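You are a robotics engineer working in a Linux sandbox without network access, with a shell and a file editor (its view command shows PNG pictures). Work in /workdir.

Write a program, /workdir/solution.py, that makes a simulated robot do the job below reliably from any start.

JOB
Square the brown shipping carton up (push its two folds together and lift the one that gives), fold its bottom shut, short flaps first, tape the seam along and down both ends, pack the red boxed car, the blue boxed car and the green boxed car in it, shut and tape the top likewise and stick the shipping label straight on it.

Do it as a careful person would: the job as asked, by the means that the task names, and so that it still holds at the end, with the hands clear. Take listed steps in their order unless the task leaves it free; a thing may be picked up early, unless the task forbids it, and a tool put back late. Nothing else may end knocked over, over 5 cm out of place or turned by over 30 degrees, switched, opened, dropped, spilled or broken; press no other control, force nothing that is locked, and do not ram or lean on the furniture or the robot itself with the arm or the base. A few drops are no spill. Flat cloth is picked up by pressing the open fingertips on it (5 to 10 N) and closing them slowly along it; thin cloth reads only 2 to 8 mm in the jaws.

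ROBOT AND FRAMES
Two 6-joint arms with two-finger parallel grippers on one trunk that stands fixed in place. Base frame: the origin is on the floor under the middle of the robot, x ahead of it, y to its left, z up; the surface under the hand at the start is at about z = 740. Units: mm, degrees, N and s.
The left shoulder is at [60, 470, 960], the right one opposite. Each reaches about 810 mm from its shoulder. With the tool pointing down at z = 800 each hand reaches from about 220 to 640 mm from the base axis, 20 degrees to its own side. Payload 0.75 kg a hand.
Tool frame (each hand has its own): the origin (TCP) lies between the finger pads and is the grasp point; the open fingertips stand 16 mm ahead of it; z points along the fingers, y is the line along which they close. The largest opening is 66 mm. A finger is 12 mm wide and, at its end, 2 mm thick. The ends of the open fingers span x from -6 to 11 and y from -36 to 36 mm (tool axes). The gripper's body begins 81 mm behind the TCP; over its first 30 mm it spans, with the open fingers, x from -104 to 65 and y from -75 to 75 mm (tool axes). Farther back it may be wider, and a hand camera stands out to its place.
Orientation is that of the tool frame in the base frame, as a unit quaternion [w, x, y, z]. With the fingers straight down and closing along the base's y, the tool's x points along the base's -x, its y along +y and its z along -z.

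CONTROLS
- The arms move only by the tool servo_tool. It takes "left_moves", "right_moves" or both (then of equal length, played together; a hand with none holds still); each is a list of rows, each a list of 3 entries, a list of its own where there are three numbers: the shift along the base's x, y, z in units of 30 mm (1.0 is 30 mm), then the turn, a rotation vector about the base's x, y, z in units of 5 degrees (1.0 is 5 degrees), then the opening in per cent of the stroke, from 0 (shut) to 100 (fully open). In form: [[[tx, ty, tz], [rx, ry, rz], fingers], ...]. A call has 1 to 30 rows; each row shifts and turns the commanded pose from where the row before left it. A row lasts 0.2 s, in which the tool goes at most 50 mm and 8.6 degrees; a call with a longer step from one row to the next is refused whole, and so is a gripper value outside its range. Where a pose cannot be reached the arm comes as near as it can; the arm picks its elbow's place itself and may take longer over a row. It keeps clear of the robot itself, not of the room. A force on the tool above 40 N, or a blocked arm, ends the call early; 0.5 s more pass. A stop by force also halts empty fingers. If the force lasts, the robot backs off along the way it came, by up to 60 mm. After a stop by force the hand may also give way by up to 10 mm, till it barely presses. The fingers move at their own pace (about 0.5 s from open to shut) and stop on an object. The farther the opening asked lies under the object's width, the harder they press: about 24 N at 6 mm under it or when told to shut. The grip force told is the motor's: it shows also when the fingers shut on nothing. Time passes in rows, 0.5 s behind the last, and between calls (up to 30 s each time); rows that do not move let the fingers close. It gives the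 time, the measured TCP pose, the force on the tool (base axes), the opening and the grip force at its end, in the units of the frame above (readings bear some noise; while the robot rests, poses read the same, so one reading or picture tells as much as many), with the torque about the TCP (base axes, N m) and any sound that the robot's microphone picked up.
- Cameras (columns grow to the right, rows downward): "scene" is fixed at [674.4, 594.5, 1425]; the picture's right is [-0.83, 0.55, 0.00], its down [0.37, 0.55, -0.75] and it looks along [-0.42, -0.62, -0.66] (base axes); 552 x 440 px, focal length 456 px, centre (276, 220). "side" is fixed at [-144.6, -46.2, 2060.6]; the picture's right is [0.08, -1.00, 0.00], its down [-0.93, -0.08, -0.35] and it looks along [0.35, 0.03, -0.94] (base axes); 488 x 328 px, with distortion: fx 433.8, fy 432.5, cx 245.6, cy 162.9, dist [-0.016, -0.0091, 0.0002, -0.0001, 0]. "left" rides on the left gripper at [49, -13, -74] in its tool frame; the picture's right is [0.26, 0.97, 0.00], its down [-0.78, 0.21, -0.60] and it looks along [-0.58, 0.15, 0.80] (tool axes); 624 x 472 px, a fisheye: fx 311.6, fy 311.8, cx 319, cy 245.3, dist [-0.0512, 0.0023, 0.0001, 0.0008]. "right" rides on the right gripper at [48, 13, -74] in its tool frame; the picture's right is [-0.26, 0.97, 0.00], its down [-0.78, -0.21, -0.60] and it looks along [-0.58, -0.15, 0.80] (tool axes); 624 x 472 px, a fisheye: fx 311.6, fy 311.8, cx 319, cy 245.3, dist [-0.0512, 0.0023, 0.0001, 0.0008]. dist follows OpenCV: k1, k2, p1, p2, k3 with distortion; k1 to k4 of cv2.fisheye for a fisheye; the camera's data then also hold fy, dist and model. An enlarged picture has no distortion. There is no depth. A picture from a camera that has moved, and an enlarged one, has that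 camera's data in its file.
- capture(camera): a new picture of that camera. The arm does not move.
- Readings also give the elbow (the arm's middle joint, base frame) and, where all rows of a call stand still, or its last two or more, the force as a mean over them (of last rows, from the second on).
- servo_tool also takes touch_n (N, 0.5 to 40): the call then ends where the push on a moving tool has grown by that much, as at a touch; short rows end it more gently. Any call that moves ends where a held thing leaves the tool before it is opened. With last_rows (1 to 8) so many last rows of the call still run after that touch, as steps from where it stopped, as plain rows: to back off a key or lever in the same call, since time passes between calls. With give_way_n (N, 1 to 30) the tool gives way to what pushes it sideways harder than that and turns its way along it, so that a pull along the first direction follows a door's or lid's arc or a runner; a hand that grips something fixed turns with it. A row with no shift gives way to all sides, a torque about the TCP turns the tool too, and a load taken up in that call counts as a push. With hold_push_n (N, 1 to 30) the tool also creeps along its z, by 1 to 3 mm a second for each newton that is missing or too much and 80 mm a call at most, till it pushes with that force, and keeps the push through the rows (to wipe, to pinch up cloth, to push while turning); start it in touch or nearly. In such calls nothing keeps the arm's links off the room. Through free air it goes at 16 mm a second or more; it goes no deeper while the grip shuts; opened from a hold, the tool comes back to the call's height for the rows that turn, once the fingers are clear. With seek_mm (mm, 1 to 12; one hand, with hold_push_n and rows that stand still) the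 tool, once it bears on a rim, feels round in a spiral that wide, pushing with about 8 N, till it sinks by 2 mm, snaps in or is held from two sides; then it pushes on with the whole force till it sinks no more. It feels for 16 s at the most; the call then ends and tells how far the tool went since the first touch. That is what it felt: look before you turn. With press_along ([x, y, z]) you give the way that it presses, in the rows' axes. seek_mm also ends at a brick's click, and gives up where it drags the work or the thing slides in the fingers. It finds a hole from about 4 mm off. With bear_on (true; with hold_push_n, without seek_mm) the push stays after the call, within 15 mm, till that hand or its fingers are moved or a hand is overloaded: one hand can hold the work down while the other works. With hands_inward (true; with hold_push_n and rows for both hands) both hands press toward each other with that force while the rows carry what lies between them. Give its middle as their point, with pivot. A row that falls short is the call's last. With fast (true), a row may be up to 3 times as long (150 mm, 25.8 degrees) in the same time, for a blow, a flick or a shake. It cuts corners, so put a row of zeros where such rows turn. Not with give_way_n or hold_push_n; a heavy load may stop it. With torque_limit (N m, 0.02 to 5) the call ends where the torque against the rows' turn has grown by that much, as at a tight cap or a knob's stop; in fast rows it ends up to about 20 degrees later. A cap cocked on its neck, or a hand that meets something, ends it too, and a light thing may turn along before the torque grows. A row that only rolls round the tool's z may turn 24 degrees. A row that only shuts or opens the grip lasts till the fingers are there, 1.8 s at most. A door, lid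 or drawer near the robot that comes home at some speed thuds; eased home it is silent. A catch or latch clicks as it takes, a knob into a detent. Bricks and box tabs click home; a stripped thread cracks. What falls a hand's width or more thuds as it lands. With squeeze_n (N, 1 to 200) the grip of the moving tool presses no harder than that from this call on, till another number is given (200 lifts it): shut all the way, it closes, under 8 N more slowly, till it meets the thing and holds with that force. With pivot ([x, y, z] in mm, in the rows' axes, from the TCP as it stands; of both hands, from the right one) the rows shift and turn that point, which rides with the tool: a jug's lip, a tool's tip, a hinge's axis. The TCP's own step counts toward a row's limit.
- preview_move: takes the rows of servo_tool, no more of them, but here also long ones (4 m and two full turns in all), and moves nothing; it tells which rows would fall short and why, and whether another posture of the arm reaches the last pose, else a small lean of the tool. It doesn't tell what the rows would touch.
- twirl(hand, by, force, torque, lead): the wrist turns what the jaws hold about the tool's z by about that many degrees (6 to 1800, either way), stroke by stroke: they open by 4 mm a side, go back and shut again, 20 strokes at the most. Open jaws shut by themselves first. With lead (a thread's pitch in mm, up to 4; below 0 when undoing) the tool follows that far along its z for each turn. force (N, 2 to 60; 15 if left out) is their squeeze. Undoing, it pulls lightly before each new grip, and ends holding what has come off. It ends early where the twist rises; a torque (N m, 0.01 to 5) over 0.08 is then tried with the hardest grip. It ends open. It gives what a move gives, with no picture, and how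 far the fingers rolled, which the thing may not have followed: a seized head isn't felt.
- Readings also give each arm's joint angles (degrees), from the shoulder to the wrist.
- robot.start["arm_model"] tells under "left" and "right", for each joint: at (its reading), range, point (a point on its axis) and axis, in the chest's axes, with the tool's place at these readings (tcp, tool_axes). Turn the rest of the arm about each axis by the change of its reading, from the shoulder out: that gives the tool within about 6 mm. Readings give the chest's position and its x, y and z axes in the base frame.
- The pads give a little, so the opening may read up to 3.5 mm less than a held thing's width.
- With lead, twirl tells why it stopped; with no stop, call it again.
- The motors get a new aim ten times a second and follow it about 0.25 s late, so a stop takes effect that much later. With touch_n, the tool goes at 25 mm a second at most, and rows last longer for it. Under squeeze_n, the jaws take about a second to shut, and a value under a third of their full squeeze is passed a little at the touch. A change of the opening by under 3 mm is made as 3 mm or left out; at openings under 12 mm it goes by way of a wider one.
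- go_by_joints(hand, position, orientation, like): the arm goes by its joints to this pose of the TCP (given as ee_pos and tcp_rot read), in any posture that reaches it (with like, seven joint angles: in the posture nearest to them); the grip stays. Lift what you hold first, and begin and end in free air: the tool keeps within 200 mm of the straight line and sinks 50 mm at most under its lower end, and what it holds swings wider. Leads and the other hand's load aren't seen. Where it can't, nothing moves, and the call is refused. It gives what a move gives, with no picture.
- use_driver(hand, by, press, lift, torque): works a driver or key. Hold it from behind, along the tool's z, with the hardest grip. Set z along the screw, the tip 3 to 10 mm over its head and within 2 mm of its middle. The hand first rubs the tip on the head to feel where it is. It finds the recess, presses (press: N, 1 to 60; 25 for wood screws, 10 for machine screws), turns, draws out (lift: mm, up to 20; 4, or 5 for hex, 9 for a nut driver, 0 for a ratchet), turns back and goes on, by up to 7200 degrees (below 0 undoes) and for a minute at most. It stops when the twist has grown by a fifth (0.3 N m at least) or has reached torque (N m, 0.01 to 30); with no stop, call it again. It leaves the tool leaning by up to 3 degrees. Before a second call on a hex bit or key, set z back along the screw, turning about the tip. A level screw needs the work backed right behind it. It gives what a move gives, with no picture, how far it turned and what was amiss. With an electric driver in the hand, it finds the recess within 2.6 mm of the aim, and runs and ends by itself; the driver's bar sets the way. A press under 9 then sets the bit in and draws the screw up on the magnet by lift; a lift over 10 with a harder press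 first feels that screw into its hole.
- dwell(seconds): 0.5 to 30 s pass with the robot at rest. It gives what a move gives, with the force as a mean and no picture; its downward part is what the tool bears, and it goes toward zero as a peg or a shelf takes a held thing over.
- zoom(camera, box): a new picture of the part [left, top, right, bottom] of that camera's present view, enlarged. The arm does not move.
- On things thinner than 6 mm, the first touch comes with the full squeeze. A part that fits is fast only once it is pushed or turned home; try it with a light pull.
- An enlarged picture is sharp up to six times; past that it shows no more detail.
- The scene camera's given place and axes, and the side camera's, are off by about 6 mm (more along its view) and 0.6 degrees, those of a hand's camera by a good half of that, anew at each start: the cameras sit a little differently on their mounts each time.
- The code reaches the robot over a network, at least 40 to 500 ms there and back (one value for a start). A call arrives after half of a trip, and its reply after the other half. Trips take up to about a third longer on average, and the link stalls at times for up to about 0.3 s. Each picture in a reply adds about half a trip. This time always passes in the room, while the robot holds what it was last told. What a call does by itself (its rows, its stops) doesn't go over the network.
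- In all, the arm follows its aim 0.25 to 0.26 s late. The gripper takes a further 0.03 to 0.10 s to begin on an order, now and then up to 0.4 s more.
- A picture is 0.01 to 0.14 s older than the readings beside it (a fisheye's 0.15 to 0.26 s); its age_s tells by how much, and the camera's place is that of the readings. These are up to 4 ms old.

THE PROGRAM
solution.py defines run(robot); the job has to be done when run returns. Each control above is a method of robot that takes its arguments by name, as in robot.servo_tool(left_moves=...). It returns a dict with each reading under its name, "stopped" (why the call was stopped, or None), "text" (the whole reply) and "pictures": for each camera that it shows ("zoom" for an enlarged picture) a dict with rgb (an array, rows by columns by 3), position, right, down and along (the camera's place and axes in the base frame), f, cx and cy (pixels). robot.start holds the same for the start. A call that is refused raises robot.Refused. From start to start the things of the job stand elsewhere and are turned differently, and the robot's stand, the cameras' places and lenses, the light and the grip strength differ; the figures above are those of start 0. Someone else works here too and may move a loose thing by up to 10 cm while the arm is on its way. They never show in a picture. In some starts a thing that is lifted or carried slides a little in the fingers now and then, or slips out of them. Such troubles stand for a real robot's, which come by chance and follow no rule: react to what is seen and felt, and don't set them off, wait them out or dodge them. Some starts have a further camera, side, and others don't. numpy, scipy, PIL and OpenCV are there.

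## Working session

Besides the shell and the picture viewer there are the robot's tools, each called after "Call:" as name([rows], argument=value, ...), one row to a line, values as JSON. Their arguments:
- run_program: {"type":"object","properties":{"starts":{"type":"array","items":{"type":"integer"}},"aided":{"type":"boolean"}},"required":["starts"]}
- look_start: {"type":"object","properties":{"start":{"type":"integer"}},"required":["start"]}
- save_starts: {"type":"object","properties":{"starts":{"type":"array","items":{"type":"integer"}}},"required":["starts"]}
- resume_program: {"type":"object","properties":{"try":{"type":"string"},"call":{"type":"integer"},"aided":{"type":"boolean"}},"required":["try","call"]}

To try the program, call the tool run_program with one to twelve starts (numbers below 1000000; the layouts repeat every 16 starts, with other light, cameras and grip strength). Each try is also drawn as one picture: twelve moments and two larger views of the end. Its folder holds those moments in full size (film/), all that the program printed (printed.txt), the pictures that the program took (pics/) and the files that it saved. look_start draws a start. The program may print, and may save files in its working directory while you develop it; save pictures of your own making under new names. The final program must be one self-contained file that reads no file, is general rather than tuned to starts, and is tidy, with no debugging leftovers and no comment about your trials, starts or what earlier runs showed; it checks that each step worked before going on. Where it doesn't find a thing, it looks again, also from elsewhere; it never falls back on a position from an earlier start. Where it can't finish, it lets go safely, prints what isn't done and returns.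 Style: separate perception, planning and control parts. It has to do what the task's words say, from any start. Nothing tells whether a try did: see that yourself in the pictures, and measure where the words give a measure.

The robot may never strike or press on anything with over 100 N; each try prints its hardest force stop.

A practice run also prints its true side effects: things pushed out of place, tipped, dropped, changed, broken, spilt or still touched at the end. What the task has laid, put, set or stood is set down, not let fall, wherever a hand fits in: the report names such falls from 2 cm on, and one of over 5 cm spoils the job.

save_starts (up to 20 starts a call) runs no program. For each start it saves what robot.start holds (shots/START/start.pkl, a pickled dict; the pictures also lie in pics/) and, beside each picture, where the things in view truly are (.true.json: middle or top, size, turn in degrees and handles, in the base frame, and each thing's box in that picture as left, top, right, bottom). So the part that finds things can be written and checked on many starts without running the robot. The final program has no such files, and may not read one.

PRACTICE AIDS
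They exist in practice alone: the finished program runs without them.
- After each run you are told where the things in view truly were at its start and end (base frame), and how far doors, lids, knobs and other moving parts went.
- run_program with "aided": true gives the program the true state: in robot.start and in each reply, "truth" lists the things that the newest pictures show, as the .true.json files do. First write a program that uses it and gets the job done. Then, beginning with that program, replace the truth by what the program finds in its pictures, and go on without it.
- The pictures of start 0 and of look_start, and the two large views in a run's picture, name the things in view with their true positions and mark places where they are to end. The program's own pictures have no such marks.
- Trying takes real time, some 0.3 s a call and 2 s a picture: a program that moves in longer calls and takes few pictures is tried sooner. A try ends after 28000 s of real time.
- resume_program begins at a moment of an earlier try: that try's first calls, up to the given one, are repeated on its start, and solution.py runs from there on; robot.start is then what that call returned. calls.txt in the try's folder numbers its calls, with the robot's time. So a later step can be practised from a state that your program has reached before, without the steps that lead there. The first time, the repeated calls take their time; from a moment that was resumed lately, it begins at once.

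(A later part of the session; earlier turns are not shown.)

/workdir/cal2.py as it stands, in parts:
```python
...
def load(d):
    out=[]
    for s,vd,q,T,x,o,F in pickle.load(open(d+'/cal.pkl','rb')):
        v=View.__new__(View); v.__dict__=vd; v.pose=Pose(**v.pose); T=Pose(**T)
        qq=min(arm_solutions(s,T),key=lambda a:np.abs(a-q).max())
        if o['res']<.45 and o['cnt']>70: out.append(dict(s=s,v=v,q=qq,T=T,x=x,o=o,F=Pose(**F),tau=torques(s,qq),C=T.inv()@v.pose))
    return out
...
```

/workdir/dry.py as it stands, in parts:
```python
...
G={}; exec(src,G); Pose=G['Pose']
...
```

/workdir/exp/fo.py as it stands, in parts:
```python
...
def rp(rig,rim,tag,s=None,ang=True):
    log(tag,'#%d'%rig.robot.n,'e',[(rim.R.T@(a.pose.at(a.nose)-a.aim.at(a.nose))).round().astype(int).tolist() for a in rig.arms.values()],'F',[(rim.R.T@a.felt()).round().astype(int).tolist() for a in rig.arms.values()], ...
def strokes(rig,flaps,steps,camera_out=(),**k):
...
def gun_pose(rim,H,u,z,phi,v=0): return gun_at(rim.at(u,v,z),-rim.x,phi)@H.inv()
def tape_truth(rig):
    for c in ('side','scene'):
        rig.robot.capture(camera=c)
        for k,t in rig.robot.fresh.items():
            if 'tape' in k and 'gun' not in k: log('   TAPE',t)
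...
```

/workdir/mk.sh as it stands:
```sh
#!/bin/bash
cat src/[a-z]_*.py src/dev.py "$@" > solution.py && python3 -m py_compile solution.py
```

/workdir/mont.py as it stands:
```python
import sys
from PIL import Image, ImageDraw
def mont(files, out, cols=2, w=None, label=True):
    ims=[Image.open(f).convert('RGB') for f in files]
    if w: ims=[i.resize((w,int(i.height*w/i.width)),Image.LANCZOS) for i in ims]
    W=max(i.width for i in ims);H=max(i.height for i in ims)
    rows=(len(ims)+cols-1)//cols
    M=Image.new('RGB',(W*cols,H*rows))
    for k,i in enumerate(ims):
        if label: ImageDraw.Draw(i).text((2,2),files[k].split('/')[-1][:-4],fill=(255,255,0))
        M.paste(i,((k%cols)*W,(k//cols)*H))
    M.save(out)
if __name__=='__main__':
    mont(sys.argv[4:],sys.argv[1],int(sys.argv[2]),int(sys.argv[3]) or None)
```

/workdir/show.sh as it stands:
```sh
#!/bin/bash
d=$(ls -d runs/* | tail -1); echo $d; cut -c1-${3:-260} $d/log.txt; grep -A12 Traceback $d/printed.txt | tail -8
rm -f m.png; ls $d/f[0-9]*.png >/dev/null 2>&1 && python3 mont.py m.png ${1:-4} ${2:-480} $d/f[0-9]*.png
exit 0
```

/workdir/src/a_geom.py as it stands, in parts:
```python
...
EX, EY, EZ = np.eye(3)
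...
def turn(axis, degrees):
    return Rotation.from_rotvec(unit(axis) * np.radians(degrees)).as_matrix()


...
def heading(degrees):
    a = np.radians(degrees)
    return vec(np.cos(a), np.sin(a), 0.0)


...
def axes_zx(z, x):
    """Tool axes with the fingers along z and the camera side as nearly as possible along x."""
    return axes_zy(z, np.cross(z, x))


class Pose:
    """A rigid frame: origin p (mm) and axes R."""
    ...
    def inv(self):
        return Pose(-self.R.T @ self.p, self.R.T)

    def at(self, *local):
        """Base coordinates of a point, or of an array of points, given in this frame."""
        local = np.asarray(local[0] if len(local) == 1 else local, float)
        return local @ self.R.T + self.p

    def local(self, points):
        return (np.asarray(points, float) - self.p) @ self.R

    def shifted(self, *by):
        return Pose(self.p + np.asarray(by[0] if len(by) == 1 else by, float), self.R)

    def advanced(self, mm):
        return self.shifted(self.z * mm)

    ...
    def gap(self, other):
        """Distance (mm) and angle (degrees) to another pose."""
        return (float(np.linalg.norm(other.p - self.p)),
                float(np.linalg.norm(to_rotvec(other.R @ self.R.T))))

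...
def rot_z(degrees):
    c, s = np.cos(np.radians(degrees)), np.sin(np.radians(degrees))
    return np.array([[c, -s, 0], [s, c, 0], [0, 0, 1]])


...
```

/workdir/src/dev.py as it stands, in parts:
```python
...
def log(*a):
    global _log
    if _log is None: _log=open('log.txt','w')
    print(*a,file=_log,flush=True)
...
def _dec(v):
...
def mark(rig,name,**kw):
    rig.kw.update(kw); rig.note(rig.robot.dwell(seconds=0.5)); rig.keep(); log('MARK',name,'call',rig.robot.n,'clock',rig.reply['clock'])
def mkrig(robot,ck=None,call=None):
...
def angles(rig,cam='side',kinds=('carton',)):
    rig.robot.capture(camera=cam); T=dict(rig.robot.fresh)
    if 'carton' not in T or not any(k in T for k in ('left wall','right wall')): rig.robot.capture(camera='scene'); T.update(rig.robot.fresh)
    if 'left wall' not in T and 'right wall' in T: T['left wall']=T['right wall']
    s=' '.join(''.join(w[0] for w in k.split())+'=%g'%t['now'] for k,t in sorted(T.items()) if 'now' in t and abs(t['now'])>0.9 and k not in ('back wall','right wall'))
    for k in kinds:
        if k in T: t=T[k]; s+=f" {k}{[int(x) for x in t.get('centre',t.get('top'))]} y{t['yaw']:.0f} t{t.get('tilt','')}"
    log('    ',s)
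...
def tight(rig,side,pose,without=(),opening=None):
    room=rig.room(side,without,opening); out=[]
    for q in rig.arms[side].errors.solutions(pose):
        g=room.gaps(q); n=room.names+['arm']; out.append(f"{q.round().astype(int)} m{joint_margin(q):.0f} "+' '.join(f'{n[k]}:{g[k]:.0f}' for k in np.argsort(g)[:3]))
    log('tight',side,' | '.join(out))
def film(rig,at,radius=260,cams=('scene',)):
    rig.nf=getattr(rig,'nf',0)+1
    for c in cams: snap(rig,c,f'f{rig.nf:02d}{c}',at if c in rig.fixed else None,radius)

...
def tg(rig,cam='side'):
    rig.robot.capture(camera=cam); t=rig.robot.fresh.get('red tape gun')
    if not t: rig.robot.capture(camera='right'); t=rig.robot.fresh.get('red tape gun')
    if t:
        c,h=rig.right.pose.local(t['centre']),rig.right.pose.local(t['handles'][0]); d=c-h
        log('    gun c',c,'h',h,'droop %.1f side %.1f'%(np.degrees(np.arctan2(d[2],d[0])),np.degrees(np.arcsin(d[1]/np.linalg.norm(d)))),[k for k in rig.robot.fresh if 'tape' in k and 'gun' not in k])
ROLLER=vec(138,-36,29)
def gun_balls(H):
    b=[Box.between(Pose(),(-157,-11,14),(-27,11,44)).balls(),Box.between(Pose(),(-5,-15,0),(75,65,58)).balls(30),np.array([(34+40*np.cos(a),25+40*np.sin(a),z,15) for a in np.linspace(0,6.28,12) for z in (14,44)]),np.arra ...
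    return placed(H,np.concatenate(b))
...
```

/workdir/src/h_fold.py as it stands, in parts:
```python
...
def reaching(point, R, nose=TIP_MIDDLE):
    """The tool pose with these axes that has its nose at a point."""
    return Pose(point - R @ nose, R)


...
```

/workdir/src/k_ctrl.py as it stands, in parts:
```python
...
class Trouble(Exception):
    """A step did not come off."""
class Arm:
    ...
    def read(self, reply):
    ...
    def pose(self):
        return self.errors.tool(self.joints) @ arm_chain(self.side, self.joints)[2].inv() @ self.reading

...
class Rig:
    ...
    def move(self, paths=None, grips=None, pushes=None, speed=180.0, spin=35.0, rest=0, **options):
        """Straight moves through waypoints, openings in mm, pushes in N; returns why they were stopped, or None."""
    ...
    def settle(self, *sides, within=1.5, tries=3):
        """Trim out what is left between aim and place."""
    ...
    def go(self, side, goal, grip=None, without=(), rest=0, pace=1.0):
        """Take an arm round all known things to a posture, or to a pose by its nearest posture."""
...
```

```bash
cd /workdir && cat > exp/e43.py <<'E'
def run(robot):
    rig=mkrig(robot,'056_start1',234); rim=rig.kw['rim']; H=rig.kw['H']; X=rim.x; L,R=rig.left,rig.right
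    T=lambda u,z,phi: gun_pose(rim,H,u,z,phi)
    def mv(tag,path,push,left=None,speed=25,**k):
        s=rig.move({'right':path},pushes={'right':push,**({} if left is None else {'left':left})},speed=speed,spin=15,rest=1,**k); rp(rig,rim,tag,s,False)
        if s: raise Trouble(s)
    mv('near',T(130,-50,104),0*X)
    mv('touch',T(116.3,-50,104),-7*X,-22*EZ+2*X)
    mv('up',T(116.3,-25,104),-7*X+2*EZ)
    mv('up',T(116.3,-4,102),-7*X+2*EZ)
    mv('ease',T(116.3,-1,102),-2.5*X+2*EZ,-19*EZ)
    off=rim.local(R.pose.at(R.nose))[0]-116.3; log('off',off)
    g=H.at(-34,0,29); G=Pose(g,H.R); H=G@Pose((0,0,0),rot_z(np.degrees(off/172)))@G.inv()@H; R.nose=H.at(ROLLER); R.burden=gun_balls(H); rig.kw['H']=H
    mv('same',T(116.3,0,100),-2.5*X+2*EZ)
    mv('edge',[T(115,10,98),T(110,18,96)],-2*X+2*EZ)
    mv('over',[T(96,18,92)],-2*X+1*EZ)
    mv('on',[T(96,14.4,90)],-1.5*X-9*EZ); mark(rig,'on')
    mv('top',T(45,14.4,78),-2*X-10*EZ); angles(rig)
    rig.move(pushes={'right':-10*EZ-.5*X})
    s=rig.move({'left':L.aim.advanced(-60)},pushes={'left':0*EZ},rest=1); rp(rig,rim,'left off',s); mark(rig,'top')
    lean=turn(rim.R@heading(120+90),22)@EZ
    hold=lambda z: reaching(rim.at(50,55,z),axes_zx(-lean,-rim.y))
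    tight(rig,'left',hold(60)); rig.go('left',hold(60).shifted(rim.y*50),grip=0,rest=2)
    mv('mid',T(0,14.4,60),-2*X-10*EZ); angles(rig)
    rig.move({'left':hold(30)},rest=1); rig.settle('left'); s=rig.move({'left':hold(3)},pushes={'left':-16*EZ},speed=30,rest=1); rp(rig,rim,'hold2',s); mark(rig,'hold2')
    film(rig,rim.at(0,0,0),130,('left','scene'))
    mv('end',T(-96,14.4,35),-2*X-9*EZ); angles(rig)
    mv('off',[T(-110,12,30),T(-122,2,28),T(-124,-8,26)],-1*X-2*EZ,-20*EZ)
    mv('wall',T(-116.3,-8,26),7*X-2*EZ,-22*EZ-2*X)
    film(rig,rim.at(-100,0,0),130,('left','scene')); mark(rig,'wall')
    mv('down',T(-116.3,-48,26),7*X-2*EZ); tg(rig)
    film(rig,rim.at(-100,0,0),130,('scene','side')); mark(rig,'down')
    for phi in (34,42,50,58): mv(f'phi{phi}',T(-116.3,-48,phi),7*X-2*EZ)
    film(rig,rim.at(-100,0,0),130,('scene','side'))
    mv('ease',T(-120,-48,58),0*X,-19*EZ); mv('away',T(-160,-48,58),0*X); angles(rig); tape_truth(rig)
    film(rig,rim.at(-100,0,0),130,('scene','side')); mark(rig,'away')
E
./mk.sh exp/sq.py exp/fo.py exp/e43.py && python3 dry.py
```

```text
tight left [ 45  49  29  13  86 109] m21 arm:-4 carton:47 robot:170 | [  45   49   29 -167  -87  -71] m8 arm:-4 carton:47 robot:170
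  WARN t=35 left [ 45.  46.  39.  13.  78. 107.] arm -3
  WARN t=37 left [ 45.  46.  45.  14.  73. 105.] arm 0
dry ok 66 s
```

```bash
cd /workdir && sed -i "s/mv('mid',T(0,14.4,60)/mv('mid',T(-20,14.4,52)/" exp/e43.py && ./mk.sh exp/sq.py exp/fo.py exp/e43.py && python3 dry.py
```

```text
tight left [ 45  49  29  13  86 109] m21 arm:-4 carton:47 robot:170 | [  45   49   29 -167  -87  -71] m8 arm:-4 carton:47 robot:170
dry ok 66 s
```

Call:
resume_program(try="056_start1", call=234, aided=true)

```text
start 1: the program crashed; ended at 368 s after 6 calls; force stops 1, the hardest at 40 N; side effects: ship carton back bottom is still touched; ship carton front bottom is still touched; ship gun is still touched; picture: runs/060_start1/film.png
truly, at the start (base frame, mm): brown shipping carton middle [495.0, 66.0, 742.0], turned -103.0 degrees; red boxed car middle [405.0, 366.0, 761.0], turned -53.0 degrees; brown shipping carton inside top [449.0, 76.0, 816.0], turned -103.0 degrees; blue boxed car middle [659.0, 246.0, 761.0], turned -18.0 degrees; green boxed car middle [543.0, 375.0, 761.0], turned -80.0 degrees; shipping label middle [643.0, -376.0, 815.0], turned -59.0 degrees; brown shipping carton left bottom flap middle [417.0, 112.0, 748.0], turned to 0.0 degrees (shut 90.0, open 0.0); brown shipping carton back bottom flap middle [375.0, -56.0, 751.0], turned to 0.0 degrees (shut 90.0, open 0.0); brown shipping carton front bottom flap middle [407.0, 86.0, 742.0], turned to 0.0 degrees (shut 90.0, open 0.0); brown shipping carton left wall middle [501.0, 93.0, 748.0], turned to 2.0 degrees (shut 90.0, open 0.0); brown shipping carton back wall middle [463.0, -75.0, 751.0], turned to 178.0 degrees (shut 90.0, open 0.0); brown shipping carton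 left top flap middle [585.0, 74.0, 748.0], turned to 0.0 degrees (shut 90.0, open 0.0); brown shipping carton front top flap middle [583.0, 46.0, 742.0], turned to 0.0 degrees (shut 90.0, open 0.0); brown shipping carton back top flap middle [551.0, -95.0, 751.0], turned to 0.0 degrees (shut 90.0, open 0.0)
truly, at the end (base frame, mm): brown shipping carton middle [358.0, -89.0, 866.0], turned -28.0 degrees; red boxed car middle [405.0, 366.0, 761.0], turned -53.0 degrees; brown shipping carton inside top [393.0, -24.0, 914.0], turned -28.0 degrees; blue boxed car middle [659.0, 246.0, 761.0], turned -18.0 degrees; green boxed car middle [543.0, 375.0, 761.0], turned -80.0 degrees; shipping label middle [643.0, -376.0, 815.0], turned -59.0 degrees; brown shipping carton left bottom flap middle [336.0, 7.0, 916.0], turned to 89.7 degrees (shut 90.0, open 0.0); brown shipping carton front bottom flap middle [375.0, -57.0, 920.0], turned to 89.3 degrees (shut 90.0, open 0.0); brown shipping carton back bottom flap middle [411.0, 9.0, 920.0], turned to 89.7 degrees (shut 90.0, open 0.0); red tape gun middle [561.0, -109.0, 1024.0], turned 166.0 degrees; brown shipping carton left wall middle [303.0, 24.0, 866.0], turned to 89.7 degrees (shut 90.0, open 0.0); brown shipping carton back wall middle [428.0, 42.0, 866.0], turned to 90.3 degrees (shut 90.0, open 0.0); brown shipping carton right bottom flap middle [450.0, -54.0, 916.0], turned to 89.7 degrees (shut 90.0, open 0.0); brown shipping carton left top flap middle [303.0, 24.0, 780.0], turned to 0.0 degrees (shut 90.0, open 0.0); brown shipping carton right wall middle [483.0, -72.0, 866.0], turned to 89.7 degrees (shut 90.0, open 0.0); brown shipping carton front top flap middle [358.0, -89.0, 776.0], turned to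 1.3 degrees (shut 90.0, open 0.0)
truly, parts that move: brown shipping carton left bottom flap turns from 90 (shut) to 0 (open) degrees: 0 at the start, 0 to 90 on the way, 89.7 at the end; brown shipping carton back bottom flap turns from 90 (shut) to 0 (open) degrees: 0 at the start, 0 to 90.3 on the way, 89.7 at the end; brown shipping carton front bottom flap turns from 90 (shut) to 0 (open) degrees: 0 at the start, 0 to 90.3 on the way, 89.3 at the end; brown shipping carton left wall turns from 90 (shut) to 0 (open) degrees: 2 at the start, 2 to 89.8 on the way, 89.7 at the end; brown shipping carton back wall turns from 90 (shut) to 0 (open) degrees: 178 at the start, 90.2 to 178 on the way, 90.3 at the end; brown shipping carton left top flap turns from 90 (shut) to 0 (open) degrees: 0 at the start, 0 to 0 on the way, 0 at the end; brown shipping carton front top flap turns from 90 (shut) to 0 (open) degrees: 0 at the start, 0 to 2.3 on the way, 1.3 at the end; brown shipping carton back top flap turns from 90 (shut) to 0 (open) degrees: 0 at the start, 0 to 0 on the way, 0 at the end
Traceback (most recent call last):
  File "solution.py", line 1239, in run
    mv('same',T(116.3,0,100),-2.5*X+2*EZ)
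    ~~^^^^^^^^^^^^^^^^^^^^^^^^^^^^^^^^^^^
  File "solution.py", line 1231, in mv
    if s: raise Trouble(s)
          ^^^^^^^^^^^^^^^^
<run_path>.Trouble: stopped in row 3 (right hand): the force on the tool passed its limit at 40 N (the readings are from after the stop); the commanded pose is now the measured one
```

```bash
cd /workdir && ./show.sh 4 400 200
```

```text
runs/060_start1
near #235 e [[-3, -2, 1], [1, -1, 2]] F [[-3, 2, -13], [-2, -5, 3]] gap 144  
touch #236 e [[-3, 0, 1], [-8, 0, -4]] F [[3, 0, -23], [-9, -6, 1]] gap 131  
up #237 e [[-3, 0, 1], [-8, 2, 3]] F [[3, 0, -22], [-8, -5, 8]] gap 140  ['heard: rip']
up #238 e [[-3, 0, 1], [-9, 4, 1]] F [[3, 0, -23], [-11, -12, 6]] gap 135  ['heard: rip']
ease #239 e [[-3, 0, 1], [-9, 6, 5]] F [[2, -1, -19], [-2, -2, 2]] gap 135  
off -8.705300535884064
same #240 e [[-3, -1, 2], [0, 0, 0]] F [[1, 0, -19], [0, -1, 0]] gap 124 stopped in row 3 (right hand): the force on the tool passed its limit at 40 N (the readings are from after the stop); the comma
  File "solution.py", line 1239, in run
    mv('same',T(116.3,0,100),-2.5*X+2*EZ)
    ~~^^^^^^^^^^^^^^^^^^^^^^^^^^^^^^^^^^^
  File "solution.py", line 1231, in mv
    if s: raise Trouble(s)
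          ^^^^^^^^^^^^^^^^
<run_path>.Trouble: stopped in row 3 (right hand): the force on the tool passed its limit at 40 N (the readings are from after the stop); the commanded pose is now the measured one
```

```bash
cd /workdir && tail -7 runs/060*/calls.txt | cut -c1-300; ls runs/060*; python3 - <<'E'
exec(open('tl.py').read())
with open('runs/060_start1/states.pkl','rb') as f:
    while True:
        try: n,d=pickle.load(f)
        except EOFError: break
        a=_dec(d['arms']['right']); print(n,a['force'],a['joints'],a['lean'],a['push'],a['sent'].p-a['reading'].p)
E
```

```text
234 357.4 s dwell
235 359.8 s servo_tool
236 361.7 s servo_tool
237 363.5 s servo_tool
238 365.4 s servo_tool
239 366.8 s servo_tool
240 368.0 s servo_tool
calls.txt
film
film.png
log.txt
printed.txt
solution.py
states.pkl
234 [ 6.3  3.6 -0.3] [ 31.7  29.8  56.4  21.5  58.3 -41.6] [-1.  1. -1.  1.  1.  1.] [0. 0. 0.] [ 0.6  0.5 23.4]
235 [-17.8  -7.9  -9.3] [ 25.8  39.6  43.3  31.5  69.3 -40.9] [-1.  1. -1.  1.  1.  1.] [ 0. -0.  0.] [ 1.4  2.2 19.8]
236 [26.5  8.2  0. ] [ 27.1  37.6  48.5  32.9  67.2 -42.4] [ 1.  -0.7  1.   1.   1.   1. ] [-6.2  3.3 -0. ] [-23.6  25.5  37.1]
237 [ 3.9 -3.3 -0.6] [ 27.6  38.9  39.9  31.7  72.7 -39.6] [ 1.  1. -1. -1.  1.  1.] [-6.2  3.3  2. ] [-18.   22.2  19.4]
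238 [  1.6  -3.9 -10.4] [ 28.4  38.6  36.2  30.   74.8 -37.6] [ 1.  -0.4 -1.  -1.   1.   1. ] [-6.2  3.3  2. ] [-22.8  20.5  35.4]
239 [-0.7 -0.8 -2.9] [ 28.7  39.2  33.6  28.8  75.6 -34.5] [-1.   0.8 -1.  -1.  -1.  -1. ] [-2.2  1.2  2. ] [-3.5  1.8 19.3]
```

```bash
cd /workdir && python3 - <<'E'
s=open('exp/e43.py').read()
s=s.replace("T(130,-50,104)","T(130,-50,99)").replace("T(116.3,-50,104)","T(116.3,-50,99)").replace("T(116.3,-25,104)","T(116.3,-25,96)").replace("T(116.3,-4,102)","T(116.3,-4,93)").replace("T(116.3,-1,102)","T(116.3,-1,92)").replace("T(116.3,0,100)","T(116.3,0,90)").replace("T(115,10,98),T(110,18,96)","T(115,10,88),T(110,18,86)").replace("T(96,18,92)","T(96,18,84)").replace("T(96,14.4,90)","T(96,14.4,82)")
open('exp/e43.py','w').write(s)
s=open('exp/fo.py').read()
s=s.replace("'gap',int(","'ft',[int(np.linalg.norm(a.force)) for a in rig.arms.values()],'gap',int(")
open('exp/fo.py','w').write(s)
E
./mk.sh exp/sq.py exp/fo.py exp/e43.py && python3 dry.py
```

```text
tight left [ 45  49  29  13  86 109] m21 arm:-4 carton:47 robot:170 | [  45   49   29 -167  -87  -71] m8 arm:-4 carton:47 robot:170
dry ok 64 s
```

Call:
resume_program(try="056_start1", call=234, aided=true)

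```text
start 1: the program crashed; ended at 433 s after 49 calls; force stops 0; side effects: ship carton left is still touched; ship gun is still touched; picture: runs/061_start1/film.png
truly, at the start (base frame, mm): brown shipping carton middle [495.0, 66.0, 742.0], turned -103.0 degrees; red boxed car middle [405.0, 366.0, 761.0], turned -53.0 degrees; brown shipping carton inside top [449.0, 76.0, 816.0], turned -103.0 degrees; blue boxed car middle [659.0, 246.0, 761.0], turned -18.0 degrees; green boxed car middle [543.0, 375.0, 761.0], turned -80.0 degrees; shipping label middle [643.0, -376.0, 815.0], turned -59.0 degrees; brown shipping carton left bottom flap middle [417.0, 112.0, 748.0], turned to 0.0 degrees (shut 90.0, open 0.0); brown shipping carton back bottom flap middle [375.0, -56.0, 751.0], turned to 0.0 degrees (shut 90.0, open 0.0); brown shipping carton front bottom flap middle [407.0, 86.0, 742.0], turned to 0.0 degrees (shut 90.0, open 0.0); brown shipping carton left wall middle [501.0, 93.0, 748.0], turned to 2.0 degrees (shut 90.0, open 0.0); brown shipping carton back wall middle [463.0, -75.0, 751.0], turned to 178.0 degrees (shut 90.0, open 0.0); brown shipping carton left top flap middle [585.0, 74.0, 748.0], turned to 0.0 degrees (shut 90.0, open 0.0); brown shipping carton front top flap middle [583.0, 46.0, 742.0], turned to 0.0 degrees (shut 90.0, open 0.0); brown shipping carton back top flap middle [551.0, -95.0, 751.0], turned to 0.0 degrees (shut 90.0, open 0.0)
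truly, at the end (base frame, mm): brown shipping carton middle [275.0, 3.0, 866.0], turned 2.0 degrees; red boxed car middle [405.0, 366.0, 761.0], turned -53.0 degrees; brown shipping carton inside top [268.0, 77.0, 913.0], turned 2.0 degrees; blue boxed car middle [659.0, 246.0, 761.0], turned -18.0 degrees; green boxed car middle [543.0, 375.0, 761.0], turned -80.0 degrees; shipping label middle [643.0, -376.0, 815.0], turned -59.0 degrees; red tape gun middle [320.0, 27.0, 1039.0], turned -32.0 degrees; brown shipping carton right wall middle [376.0, 82.0, 875.0], turned to 87.3 degrees (shut 90.0, open 0.0); brown shipping carton right bottom flap middle [335.0, 82.0, 921.0], turned to 89.7 degrees (shut 90.0, open 0.0); brown shipping carton front bottom flap middle [269.0, 40.0, 919.0], turned to 89.6 degrees (shut 90.0, open 0.0); brown shipping carton right top flap middle [384.0, 82.0, 789.0], turned to 0.0 degrees (shut 90.0, open 0.0); brown shipping carton back bottom flap middle [272.0, 115.0, 920.0], turned to 89.4 degrees (shut 90.0, open 0.0); brown shipping carton left bottom flap middle [206.0, 73.0, 910.0], turned to 89.7 degrees (shut 90.0, open 0.0); brown shipping carton back wall middle [275.0, 152.0, 866.0], turned to 92.7 degrees (shut 90.0, open 0.0); brown shipping carton front top flap middle [282.0, 3.0, 776.0], turned to 0.2 degrees (shut 90.0, open 0.0); brown shipping carton left wall middle [174.0, 73.0, 858.0], turned to 87.3 degrees (shut 90.0, open 0.0)
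truly, parts that move: brown shipping carton left bottom flap turns from 90 (shut) to 0 (open) degrees: 0 at the start, 0 to 90 on the way, 89.7 at the end; brown shipping carton back bottom flap turns from 90 (shut) to 0 (open) degrees: 0 at the start, 0 to 90.3 on the way, 89.4 at the end; brown shipping carton front bottom flap turns from 90 (shut) to 0 (open) degrees: 0 at the start, 0 to 90 on the way, 89.6 at the end; brown shipping carton left wall turns from 90 (shut) to 0 (open) degrees: 2 at the start, 2 to 92.5 on the way, 87.3 at the end; brown shipping carton back wall turns from 90 (shut) to 0 (open) degrees: 178 at the start, 87.5 to 178 on the way, 92.7 at the end; brown shipping carton left top flap turns from 90 (shut) to 0 (open) degrees: 0 at the start, 0 to 0 on the way, 0 at the end; brown shipping carton front top flap turns from 90 (shut) to 0 (open) degrees: 0 at the start, 0 to 2.8 on the way, 0.2 at the end; brown shipping carton back top flap turns from 90 (shut) to 0 (open) degrees: 0 at the start, -0.4 to 1.7 on the way, 1.2 at the end
Traceback (most recent call last):
  File "solution.py", line 1260, in run
    mv('ease',T(-120,-48,58),0*X,-19*EZ); mv('away',T(-160,-48,58),0*X); angles(rig); tape_truth(rig)
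                                          ~~^^^^^^^^^^^^^^^^^^^^^^^^^^^
  File "solution.py", line 1231, in mv
    if s: raise Trouble(s)
          ^^^^^^^^^^^^^^^^
<run_path>.Trouble: stopped in row 9 (right hand): the arm was blocked; the commanded pose is now the measured one
```

```bash
cd /workdir && ./show.sh 4 400 200
```

```text
runs/061_start1
near #235 e [[-3, -2, 1], [1, -2, 3]] F [[-3, 2, -13], [-1, -3, 5]] ft [22, 19] gap 125  
touch #236 e [[-3, -1, 1], [-8, 1, -2]] F [[1, 1, -16], [-9, -7, 1]] ft [23, 24] gap 113  
up #237 e [[-3, -1, 1], [-9, 3, 1]] F [[1, 1, -15], [-9, -9, 8]] ft [24, 12] gap 113  ['heard: rip']
up #238 e [[-3, -1, 1], [-9, 3, 3]] F [[1, 1, -16], [-9, -8, 5]] ft [25, 14] gap 115  ['heard: rip']
ease #239 e [[-3, -1, 1], [-9, 5, 2]] F [[0, 1, -16], [-2, -3, 2]] ft [15, 14] gap 113  
off -8.740374489593393
same #240 e [[-3, -1, 1], [-14, 5, 1]] F [[0, 1, -16], [-1, -2, 5]] ft [16, 23] gap 103  
edge #241 e [[-3, -1, 1], [-13, 4, 0]] F [[0, 1, -16], [0, 1, 0]] ft [15, 22] gap 94  
over #242 e [[-3, -1, 1], [-9, 3, 0]] F [[0, 1, -16], [-1, 0, 0]] ft [15, 21] gap 76  
on #243 e [[-3, -1, 1], [7, -7, -13]] F [[0, 1, -16], [-5, -4, 0]] ft [15, 10] gap 73  ['heard: rip']
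MARK on call 244 clock 374.1
top #245 e [[-5, -3, 2], [39, -17, -24]] F [[2, 0, -18], [-11, -4, 2]] ft [16, 21] gap 16  ['heard: rip']
     bbf=90.3 fbf=90 ftf=2.8 lbf=90 lw=89.7 rbf=90 carton[355, -91, 867] y-28 t90
left off #248 e [[-3, -2, -4], [-3, -7, -20]] F [[3, -1, 1], [-3, -7, 11]] ft [6, 5] gap 13  
     bbf=89.8 fbf=89.9 ftf=1.4 lbf=89.7 lw=89.7 rbf=89.7 carton[293, -52, 866] y-31 t90
MARK top call 250 clock 381.4
tight left [ 45  49  29  13  86 109] m21 arm:-4 carton:47 robot:170 | [  45   49   29 -167  -87  -71] m8 arm:-4 carton:47 robot:170
mid #253 e [[0, -1, 1], [-1, -8, -19]] F [[-2, 1, 1], [-4, 4, -4]] ft [8, 14] gap 57  
     bbf=89.7 fbf=89.8 lbf=89.7 lw=89.7 rbf=89.7 carton[266, -28, 870] y-16 t88
hold2 #259 e [[-8, 7, -26], [-2, -7, -19]] F [[-5, 2, 7], [-4, 2, -3]] ft [7, 11] gap 23  
     bbf=89.7 fbf=89.8 lbf=89.7 lw=89.7 rbf=89.7 carton[266, -28, 870] y-16 t88
MARK hold2 call 261 clock 401.2
end #264 e [[-9, 7, -28], [40, -2, 4]] F [[-6, 3, 9], [-12, 5, -11]] ft [1, 17] gap 72  
     bbf=89.6 fbf=89.7 lbf=89.7 lw=92.5 rbf=89.7 carton[257, -16, 888] y-11 t93
off #266 e [[-12, 8, -37], [54, 7, 36]] F [[-9, 4, 9], [-13, 3, -14]] ft [13, 14] gap 108  
wall #267 e [[-15, 7, -40], [58, -2, 22]] F [[-5, 2, 6], [-6, 3, -8]] ft [11, 12] gap 101  
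MARK wall call 270 clock 415.5
down #271 e [[-15, 7, -41], [69, 1, 43]] F [[-4, 1, 6], [-8, 12, -21]] ft [10, 13] gap 104  
    gun c [ 38.3 -21.2  35.7] h [-20.4   5.6 -34.7] droop 50.2 side -16.3 []
MARK down call 275 clock 419.9
phi34 #276 e [[-15, 7, -42], [66, 4, 40]] F [[-3, 1, 6], [-6, 12, -20]] ft [8, 14] gap 91  
phi42 #277 e [[-15, 7, -42], [67, 5, 36]] F [[-3, 1, 6], [-5, 8, -18]] ft [6, 14] gap 78  
phi50 #278 e [[-16, 7, -42], [70, 5, 31]] F [[-4, 1, 6], [-5, 5, -14]] ft [6, 15] gap 64  
phi58 #279 e [[-16, 7, -43], [71, 5, 25]] F [[-4, 2, 7], [-5, 3, -10]] ft [6, 15] gap 52  
ease #282 e [[-9, 7, -35], [72, 7, 25]] F [[-5, 2, 6], [-13, 2, -5]] ft [6, 13] gap 54  
away #283 e [[-9, 8, -34], [0, 0, 0]] F [[-4, 2, 6], [0, -1, 1]] ft [3, 4] gap 25 stopped in row 9 (right hand): the arm was blocked; the commanded pose is now the measured one ['stops so far: 1']
  File "solution.py", line 1260, in run
    mv('ease',T(-120,-48,58),0*X,-19*EZ); mv('away',T(-160,-48,58),0*X); angles(rig); tape_truth(rig)
                                          ~~^^^^^^^^^^^^^^^^^^^^^^^^^^^
  File "solution.py", line 1231, in mv
    if s: raise Trouble(s)
          ^^^^^^^^^^^^^^^^
<run_path>.Trouble: stopped in row 9 (right hand): the arm was blocked; the commanded pose is now the measured one
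```

```bash
cd /workdir && ls runs/061*/film runs/061*/*.png; python3 mont.py m.png 2 700 runs/061*/film/*end* 2>/dev/null || true
```

```text
runs/061_start1/f01left.png
runs/061_start1/f01scene.png
runs/061_start1/f02left.png
runs/061_start1/f02scene.png
runs/061_start1/f03scene.png
runs/061_start1/f03side.png
runs/061_start1/f04scene.png
runs/061_start1/f04side.png
runs/061_start1/film.png

runs/061_start1/film:
00_356s.png
01_356s.png
02_378s.png
03_378s.png
04_378s.png
05_398s.png
06_398s.png
07_420s.png
08_420s.png
09_420s.png
10_433s.png
11_433s.png
```

View /workdir/runs/061_start1/film.png

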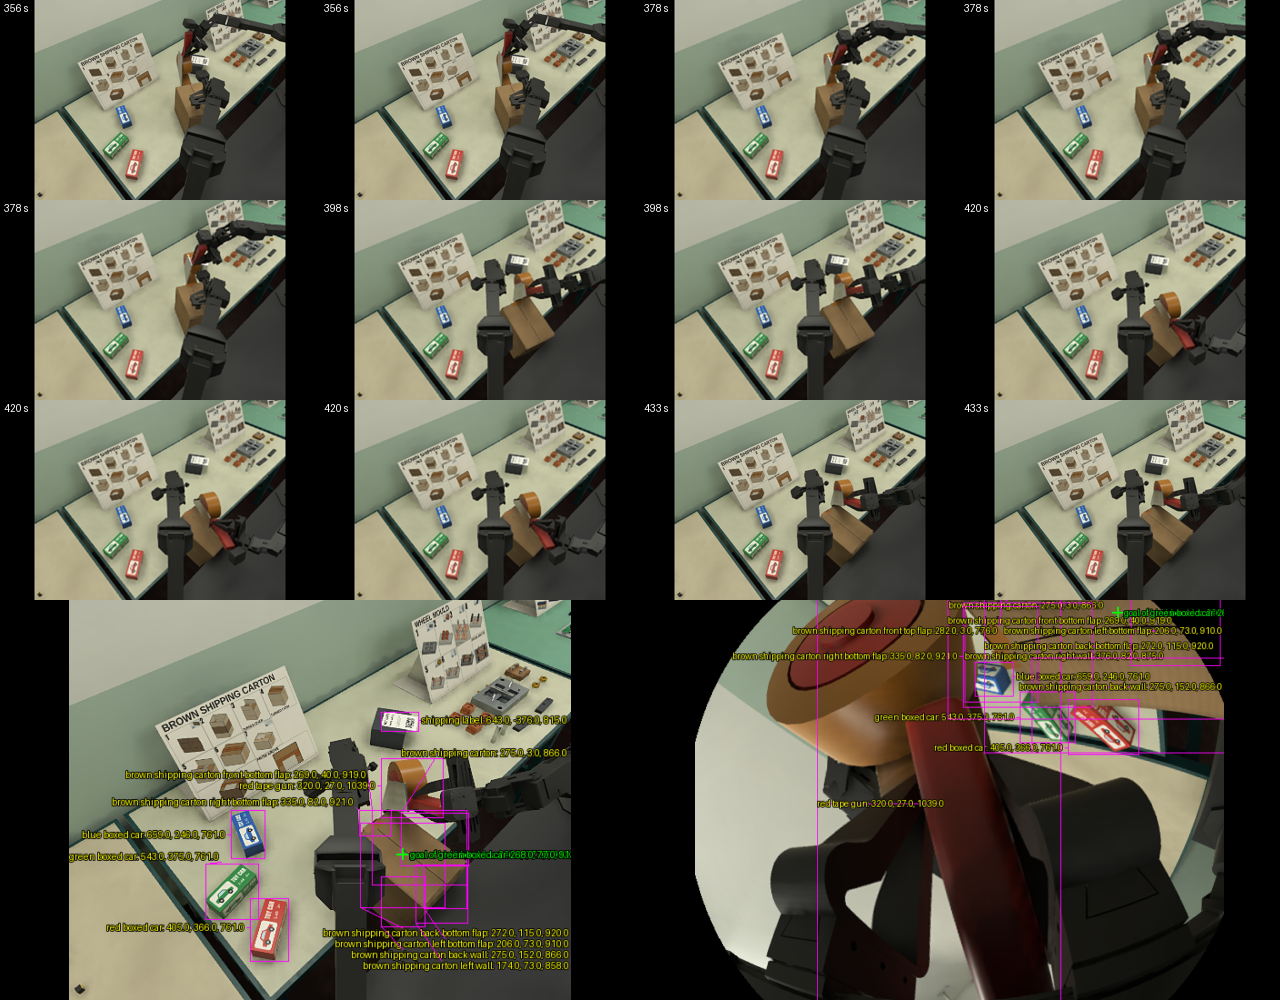

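```bash
cd /workdir && python3 - <<'E'
s=open('exp/e43.py').read()
s=s.replace("rot_z(np.degrees(off/172))","rot_z(-np.degrees(off/172))").replace("T(96,18,84)","T(93,18,84)").replace("T(96,14.4,82)","T(93,14.4,82)")
s=s.replace("        if s: raise Trouble(s)","        if s or R.pose.gap(R.aim)[0]>30: raise Trouble(s)").replace("mark(rig,'on')","mark(rig,'on'); film(rig,rim.at(100,0,0),100,('left',))")
open('exp/e43.py','w').write(s)
E
./mk.sh exp/sq.py exp/fo.py exp/e43.py && python3 dry.py
```

```text
tight left [ 45  49  29  13  86 109] m21 arm:-4 carton:47 robot:170 | [  45   49   29 -167  -87  -71] m8 arm:-4 carton:47 robot:170
dry ok 64 s
```

Call:
resume_program(try="056_start1", call=234, aided=true)

```text
start 1: the program ran to its end; ended at 435 s after 56 calls; force stops 0; side effects: ship carton back bottom is still touched; ship gun is still touched; picture: runs/062_start1/film.png
truly, at the start (base frame, mm): brown shipping carton middle [495.0, 66.0, 742.0], turned -103.0 degrees; red boxed car middle [405.0, 366.0, 761.0], turned -53.0 degrees; brown shipping carton inside top [449.0, 76.0, 816.0], turned -103.0 degrees; blue boxed car middle [659.0, 246.0, 761.0], turned -18.0 degrees; green boxed car middle [543.0, 375.0, 761.0], turned -80.0 degrees; shipping label middle [643.0, -376.0, 815.0], turned -59.0 degrees; brown shipping carton left bottom flap middle [417.0, 112.0, 748.0], turned to 0.0 degrees (shut 90.0, open 0.0); brown shipping carton back bottom flap middle [375.0, -56.0, 751.0], turned to 0.0 degrees (shut 90.0, open 0.0); brown shipping carton front bottom flap middle [407.0, 86.0, 742.0], turned to 0.0 degrees (shut 90.0, open 0.0); brown shipping carton left wall middle [501.0, 93.0, 748.0], turned to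 2.0 degrees (shut 90.0, open 0.0); brown shipping carton back wall middle [463.0, -75.0, 751.0], turned to 178.0 degrees (shut 90.0, open 0.0); brown shipping carton left top flap middle [585.0, 74.0, 748.0], turned to 0.0 degrees (shut 90.0, open 0.0); brown shipping carton front top flap middle [583.0, 46.0, 742.0], turned to 0.0 degrees (shut 90.0, open 0.0); brown shipping carton back top flap middle [551.0, -95.0, 751.0], turned to 0.0 degrees (shut 90.0, open 0.0)
truly, at the end (base frame, mm): brown shipping carton middle [358.0, -89.0, 866.0], turned -28.0 degrees; red boxed car middle [405.0, 366.0, 761.0], turned -53.0 degrees; brown shipping carton inside top [393.0, -23.0, 914.0], turned -28.0 degrees; blue boxed car middle [659.0, 246.0, 761.0], turned -18.0 degrees; green boxed car middle [543.0, 375.0, 761.0], turned -80.0 degrees; shipping label middle [643.0, -376.0, 815.0], turned -59.0 degrees; brown shipping carton back bottom flap middle [411.0, 9.0, 919.0], turned to 90.3 degrees (shut 90.0, open 0.0); brown shipping carton right bottom flap middle [450.0, -54.0, 916.0], turned to 90.0 degrees (shut 90.0, open 0.0); red tape gun middle [220.0, 64.0, 1010.0], turned -28.0 degrees; brown shipping carton back wall middle [428.0, 42.0, 866.0], turned to 90.3 degrees (shut 90.0, open 0.0); brown shipping carton right wall middle [483.0, -71.0, 866.0], turned to 89.7 degrees (shut 90.0, open 0.0); brown shipping carton front bottom flap middle [375.0, -56.0, 919.0], turned to 90.2 degrees (shut 90.0, open 0.0); brown shipping carton left bottom flap middle [336.0, 7.0, 916.0], turned to 90.0 degrees (shut 90.0, open 0.0); brown shipping carton left wall middle [303.0, 25.0, 866.0], turned to 89.7 degrees (shut 90.0, open 0.0); brown shipping carton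 front top flap middle [358.0, -89.0, 776.0], turned to 0.8 degrees (shut 90.0, open 0.0); brown shipping carton left top flap middle [303.0, 25.0, 780.0], turned to 0.0 degrees (shut 90.0, open 0.0)
truly, parts that move: brown shipping carton left bottom flap turns from 90 (shut) to 0 (open) degrees: 0 at the start, 0 to 90 on the way, 90 at the end; brown shipping carton back bottom flap turns from 90 (shut) to 0 (open) degrees: 0 at the start, 0 to 90.3 on the way, 90.3 at the end; brown shipping carton front bottom flap turns from 90 (shut) to 0 (open) degrees: 0 at the start, 0 to 90.3 on the way, 90.2 at the end; brown shipping carton left wall turns from 90 (shut) to 0 (open) degrees: 2 at the start, 2 to 89.8 on the way, 89.7 at the end; brown shipping carton back wall turns from 90 (shut) to 0 (open) degrees: 178 at the start, 90.2 to 178 on the way, 90.3 at the end; brown shipping carton left top flap turns from 90 (shut) to 0 (open) degrees: 0 at the start, 0 to 0 on the way, 0 at the end; brown shipping carton front top flap turns from 90 (shut) to 0 (open) degrees: 0 at the start, 0 to 2.3 on the way, 0.8 at the end; brown shipping carton back top flap turns from 90 (shut) to 0 (open) degrees: 0 at the start, 0 to 1.1 on the way, 1 at the end
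```

```bash
cd /workdir && ./show.sh 4 400 200
```

```text
runs/062_start1
near #235 e [[-3, -2, 1], [1, -2, 3]] F [[-3, 2, -13], [-1, -2, 2]] ft [22, 19] gap 125  
touch #236 e [[-3, -1, 1], [-8, -1, -2]] F [[1, 1, -16], [-8, -5, 1]] ft [23, 10] gap 113  
up #237 e [[-3, -1, 1], [-9, 2, 0]] F [[1, 1, -16], [-10, -10, 10]] ft [24, 12] gap 113  ['heard: rip']
up #238 e [[-3, -1, 1], [-9, 3, 3]] F [[1, 1, -16], [-8, -5, 5]] ft [25, 12] gap 115  ['heard: rip']
ease #239 e [[-3, -1, 1], [-10, 5, 2]] F [[0, 1, -16], [-3, -4, 3]] ft [16, 18] gap 113  
off -9.55335159429329
same #240 e [[-3, -1, 1], [0, 1, 0]] F [[0, 1, -16], [-5, -8, 7]] ft [16, 12] gap 111  
edge #241 e [[-3, -1, 1], [-13, 4, 0]] F [[0, 1, -15], [-1, -3, 3]] ft [15, 23] gap 94  
over #242 e [[-3, -1, 1], [-13, 5, -2]] F [[0, 1, -15], [0, -1, 1]] ft [15, 22] gap 73  
on #243 e [[-3, -1, 1], [-11, 4, 1]] F [[-1, 1, -15], [1, 2, -12]] ft [15, 17] gap 70  ['heard: rip']
MARK on call 244 clock 374.1
top #246 e [[-3, -1, 1], [-7, 2, 1]] F [[-1, 1, -15], [-2, -3, -5]] ft [15, 17] gap 16  ['heard: rip, rip']
     bbf=90.3 fbf=90.3 ftf=1.6 lbf=90 lw=89.8 rbf=90 carton[357, -90, 866] y-28 t90
left off #249 e [[0, 0, 0], [-6, 2, 1]] F [[-1, 0, -1], [0, -2, -5]] ft [6, 9] gap 18  
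     bbf=90.3 fbf=90.3 lbf=90 lw=89.7 rbf=90 carton[357, -89, 866] y-28 t90
MARK top call 251 clock 381.9
tight left [ 45  49  29  13  86 109] m21 arm:-4 carton:47 robot:170 | [  45   49   29 -167  -87  -71] m8 arm:-4 carton:47 robot:170
mid #254 e [[0, -1, 1], [-5, -1, -2]] F [[2, 0, 0], [0, 7, -16]] ft [2, 9] gap 57  
     bbf=90.3 fbf=90.3 lbf=90 lw=89.7 rbf=90 carton[357, -89, 866] y-28 t90
hold2 #260 e [[-2, 2, 2], [-6, 0, -2]] F [[-11, 4, -2], [0, 7, -15]] ft [22, 6] gap 23  
     bbf=90.3 fbf=90.3 lbf=90 lw=89.7 rbf=90 carton[357, -90, 866] y-28 t90
MARK hold2 call 262 clock 401.5
end #265 e [[-2, 2, 2], [-6, -3, -5]] F [[-12, 5, -3], [-1, 6, -12]] ft [20, 12] gap 72  ['heard: rip, rip, rip, rip']
     bbf=90.3 fbf=90.3 lbf=90 lw=89.7 rbf=90 carton[357, -90, 866] y-28 t90
off #267 e [[-2, 2, 2], [-9, -2, -11]] F [[-10, 4, -7], [1, -3, 3]] ft [28, 10] gap 108  
wall #268 e [[-2, 2, 2], [6, -4, -13]] F [[-9, 3, -10], [5, -3, 4]] ft [22, 20] gap 101  ['heard: rip']
MARK wall call 271 clock 415.7
down #272 e [[-2, 3, 2], [7, -1, -7]] F [[-9, 3, -11], [5, -4, 3]] ft [22, 6] gap 104  ['heard: rip']
    gun c [ 37.7 -16.8  33.6] h [-22.6  -1.8 -37.6] droop 49.8 side -9.1 []
MARK down call 276 clock 420.1
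phi34 #277 e [[-2, 3, 2], [8, -2, -12]] F [[-9, 3, -11], [4, -4, 5]] ft [23, 22] gap 91  
phi42 #278 e [[-2, 3, 2], [10, -2, -11]] F [[-6, 1, -14], [4, -6, 6]] ft [23, 20] gap 78  
phi50 #279 e [[-2, 3, 2], [7, 0, -5]] F [[-5, 1, -14], [6, -4, 2]] ft [22, 19] gap 64  
phi58 #280 e [[-2, 3, 2], [1, 2, -3]] F [[-5, 1, -14], [8, -11, 4]] ft [23, 15] gap 52  
ease #283 e [[-2, 3, 2], [-4, 1, -3]] F [[-3, 1, -11], [0, -6, 5]] ft [14, 6] gap 54  
away #284 e [[-2, 3, 2], [-3, -1, -4]] F [[-4, 2, -9], [1, -5, 4]] ft [14, 15] gap 84  
     bbf=90.3 btf=1 fbf=90.2 lbf=90 lw=89.8 rbf=90 carton[358, -89, 866] y-28 t90
MARK away call 290 clock 435.3
```

View /workdir/m.png

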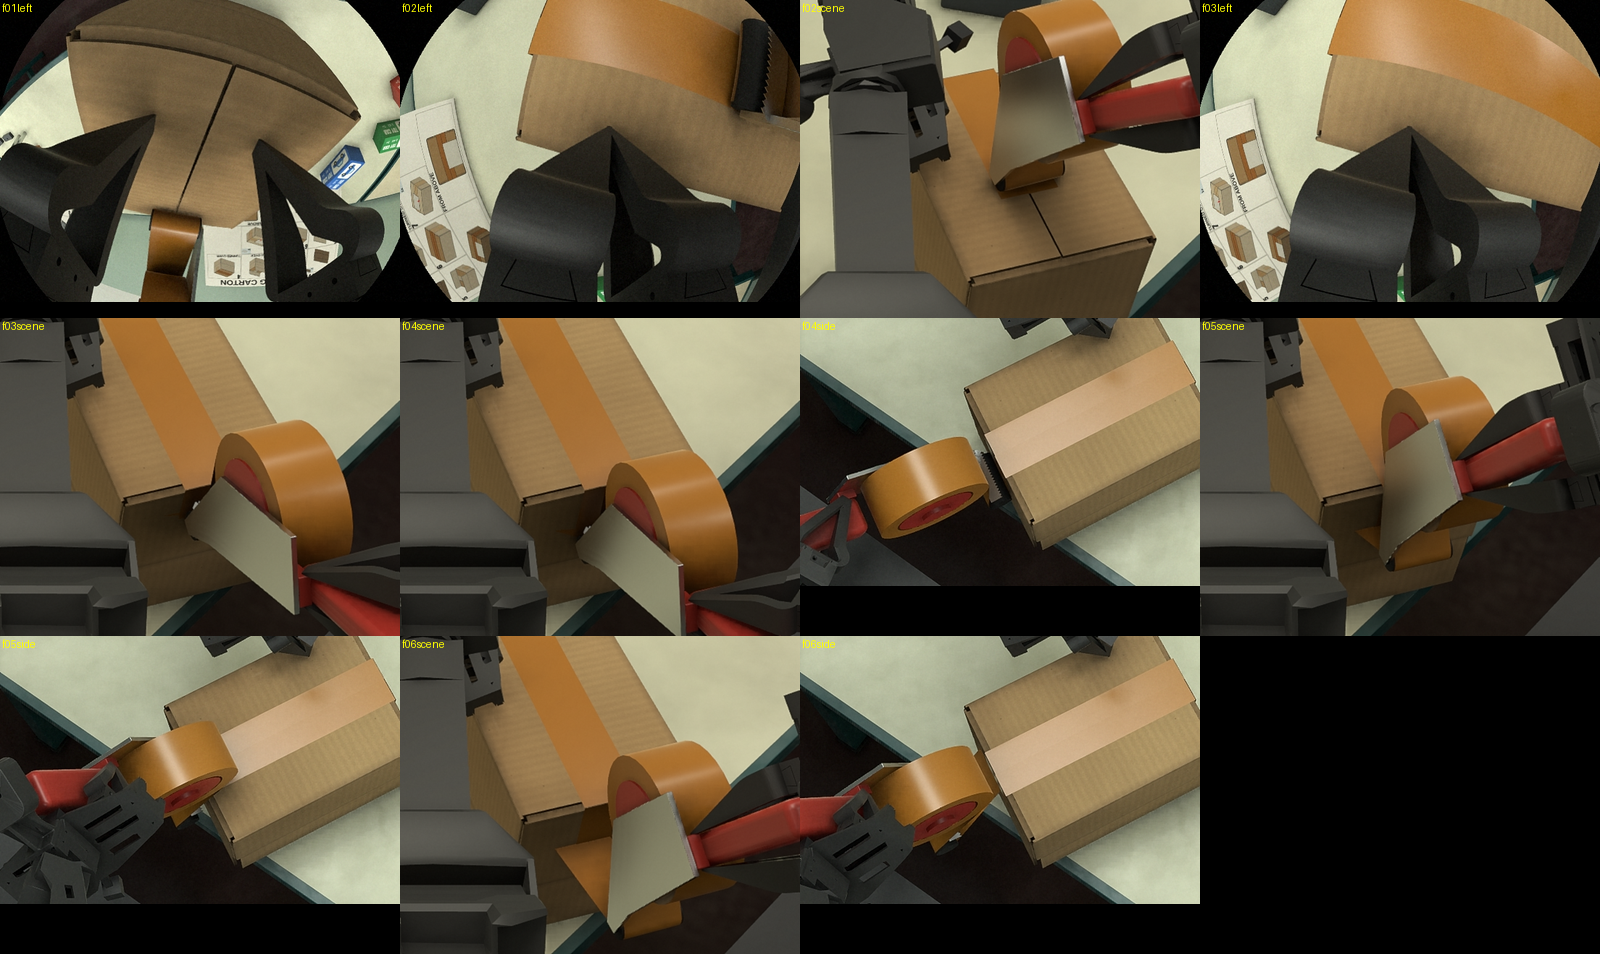

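```bash
cd /workdir && d=runs/062_start1; python3 mont.py m.png 3 620 $d/f04scene.png $d/f05scene.png $d/f06scene.png
```

```text
(no output)
```

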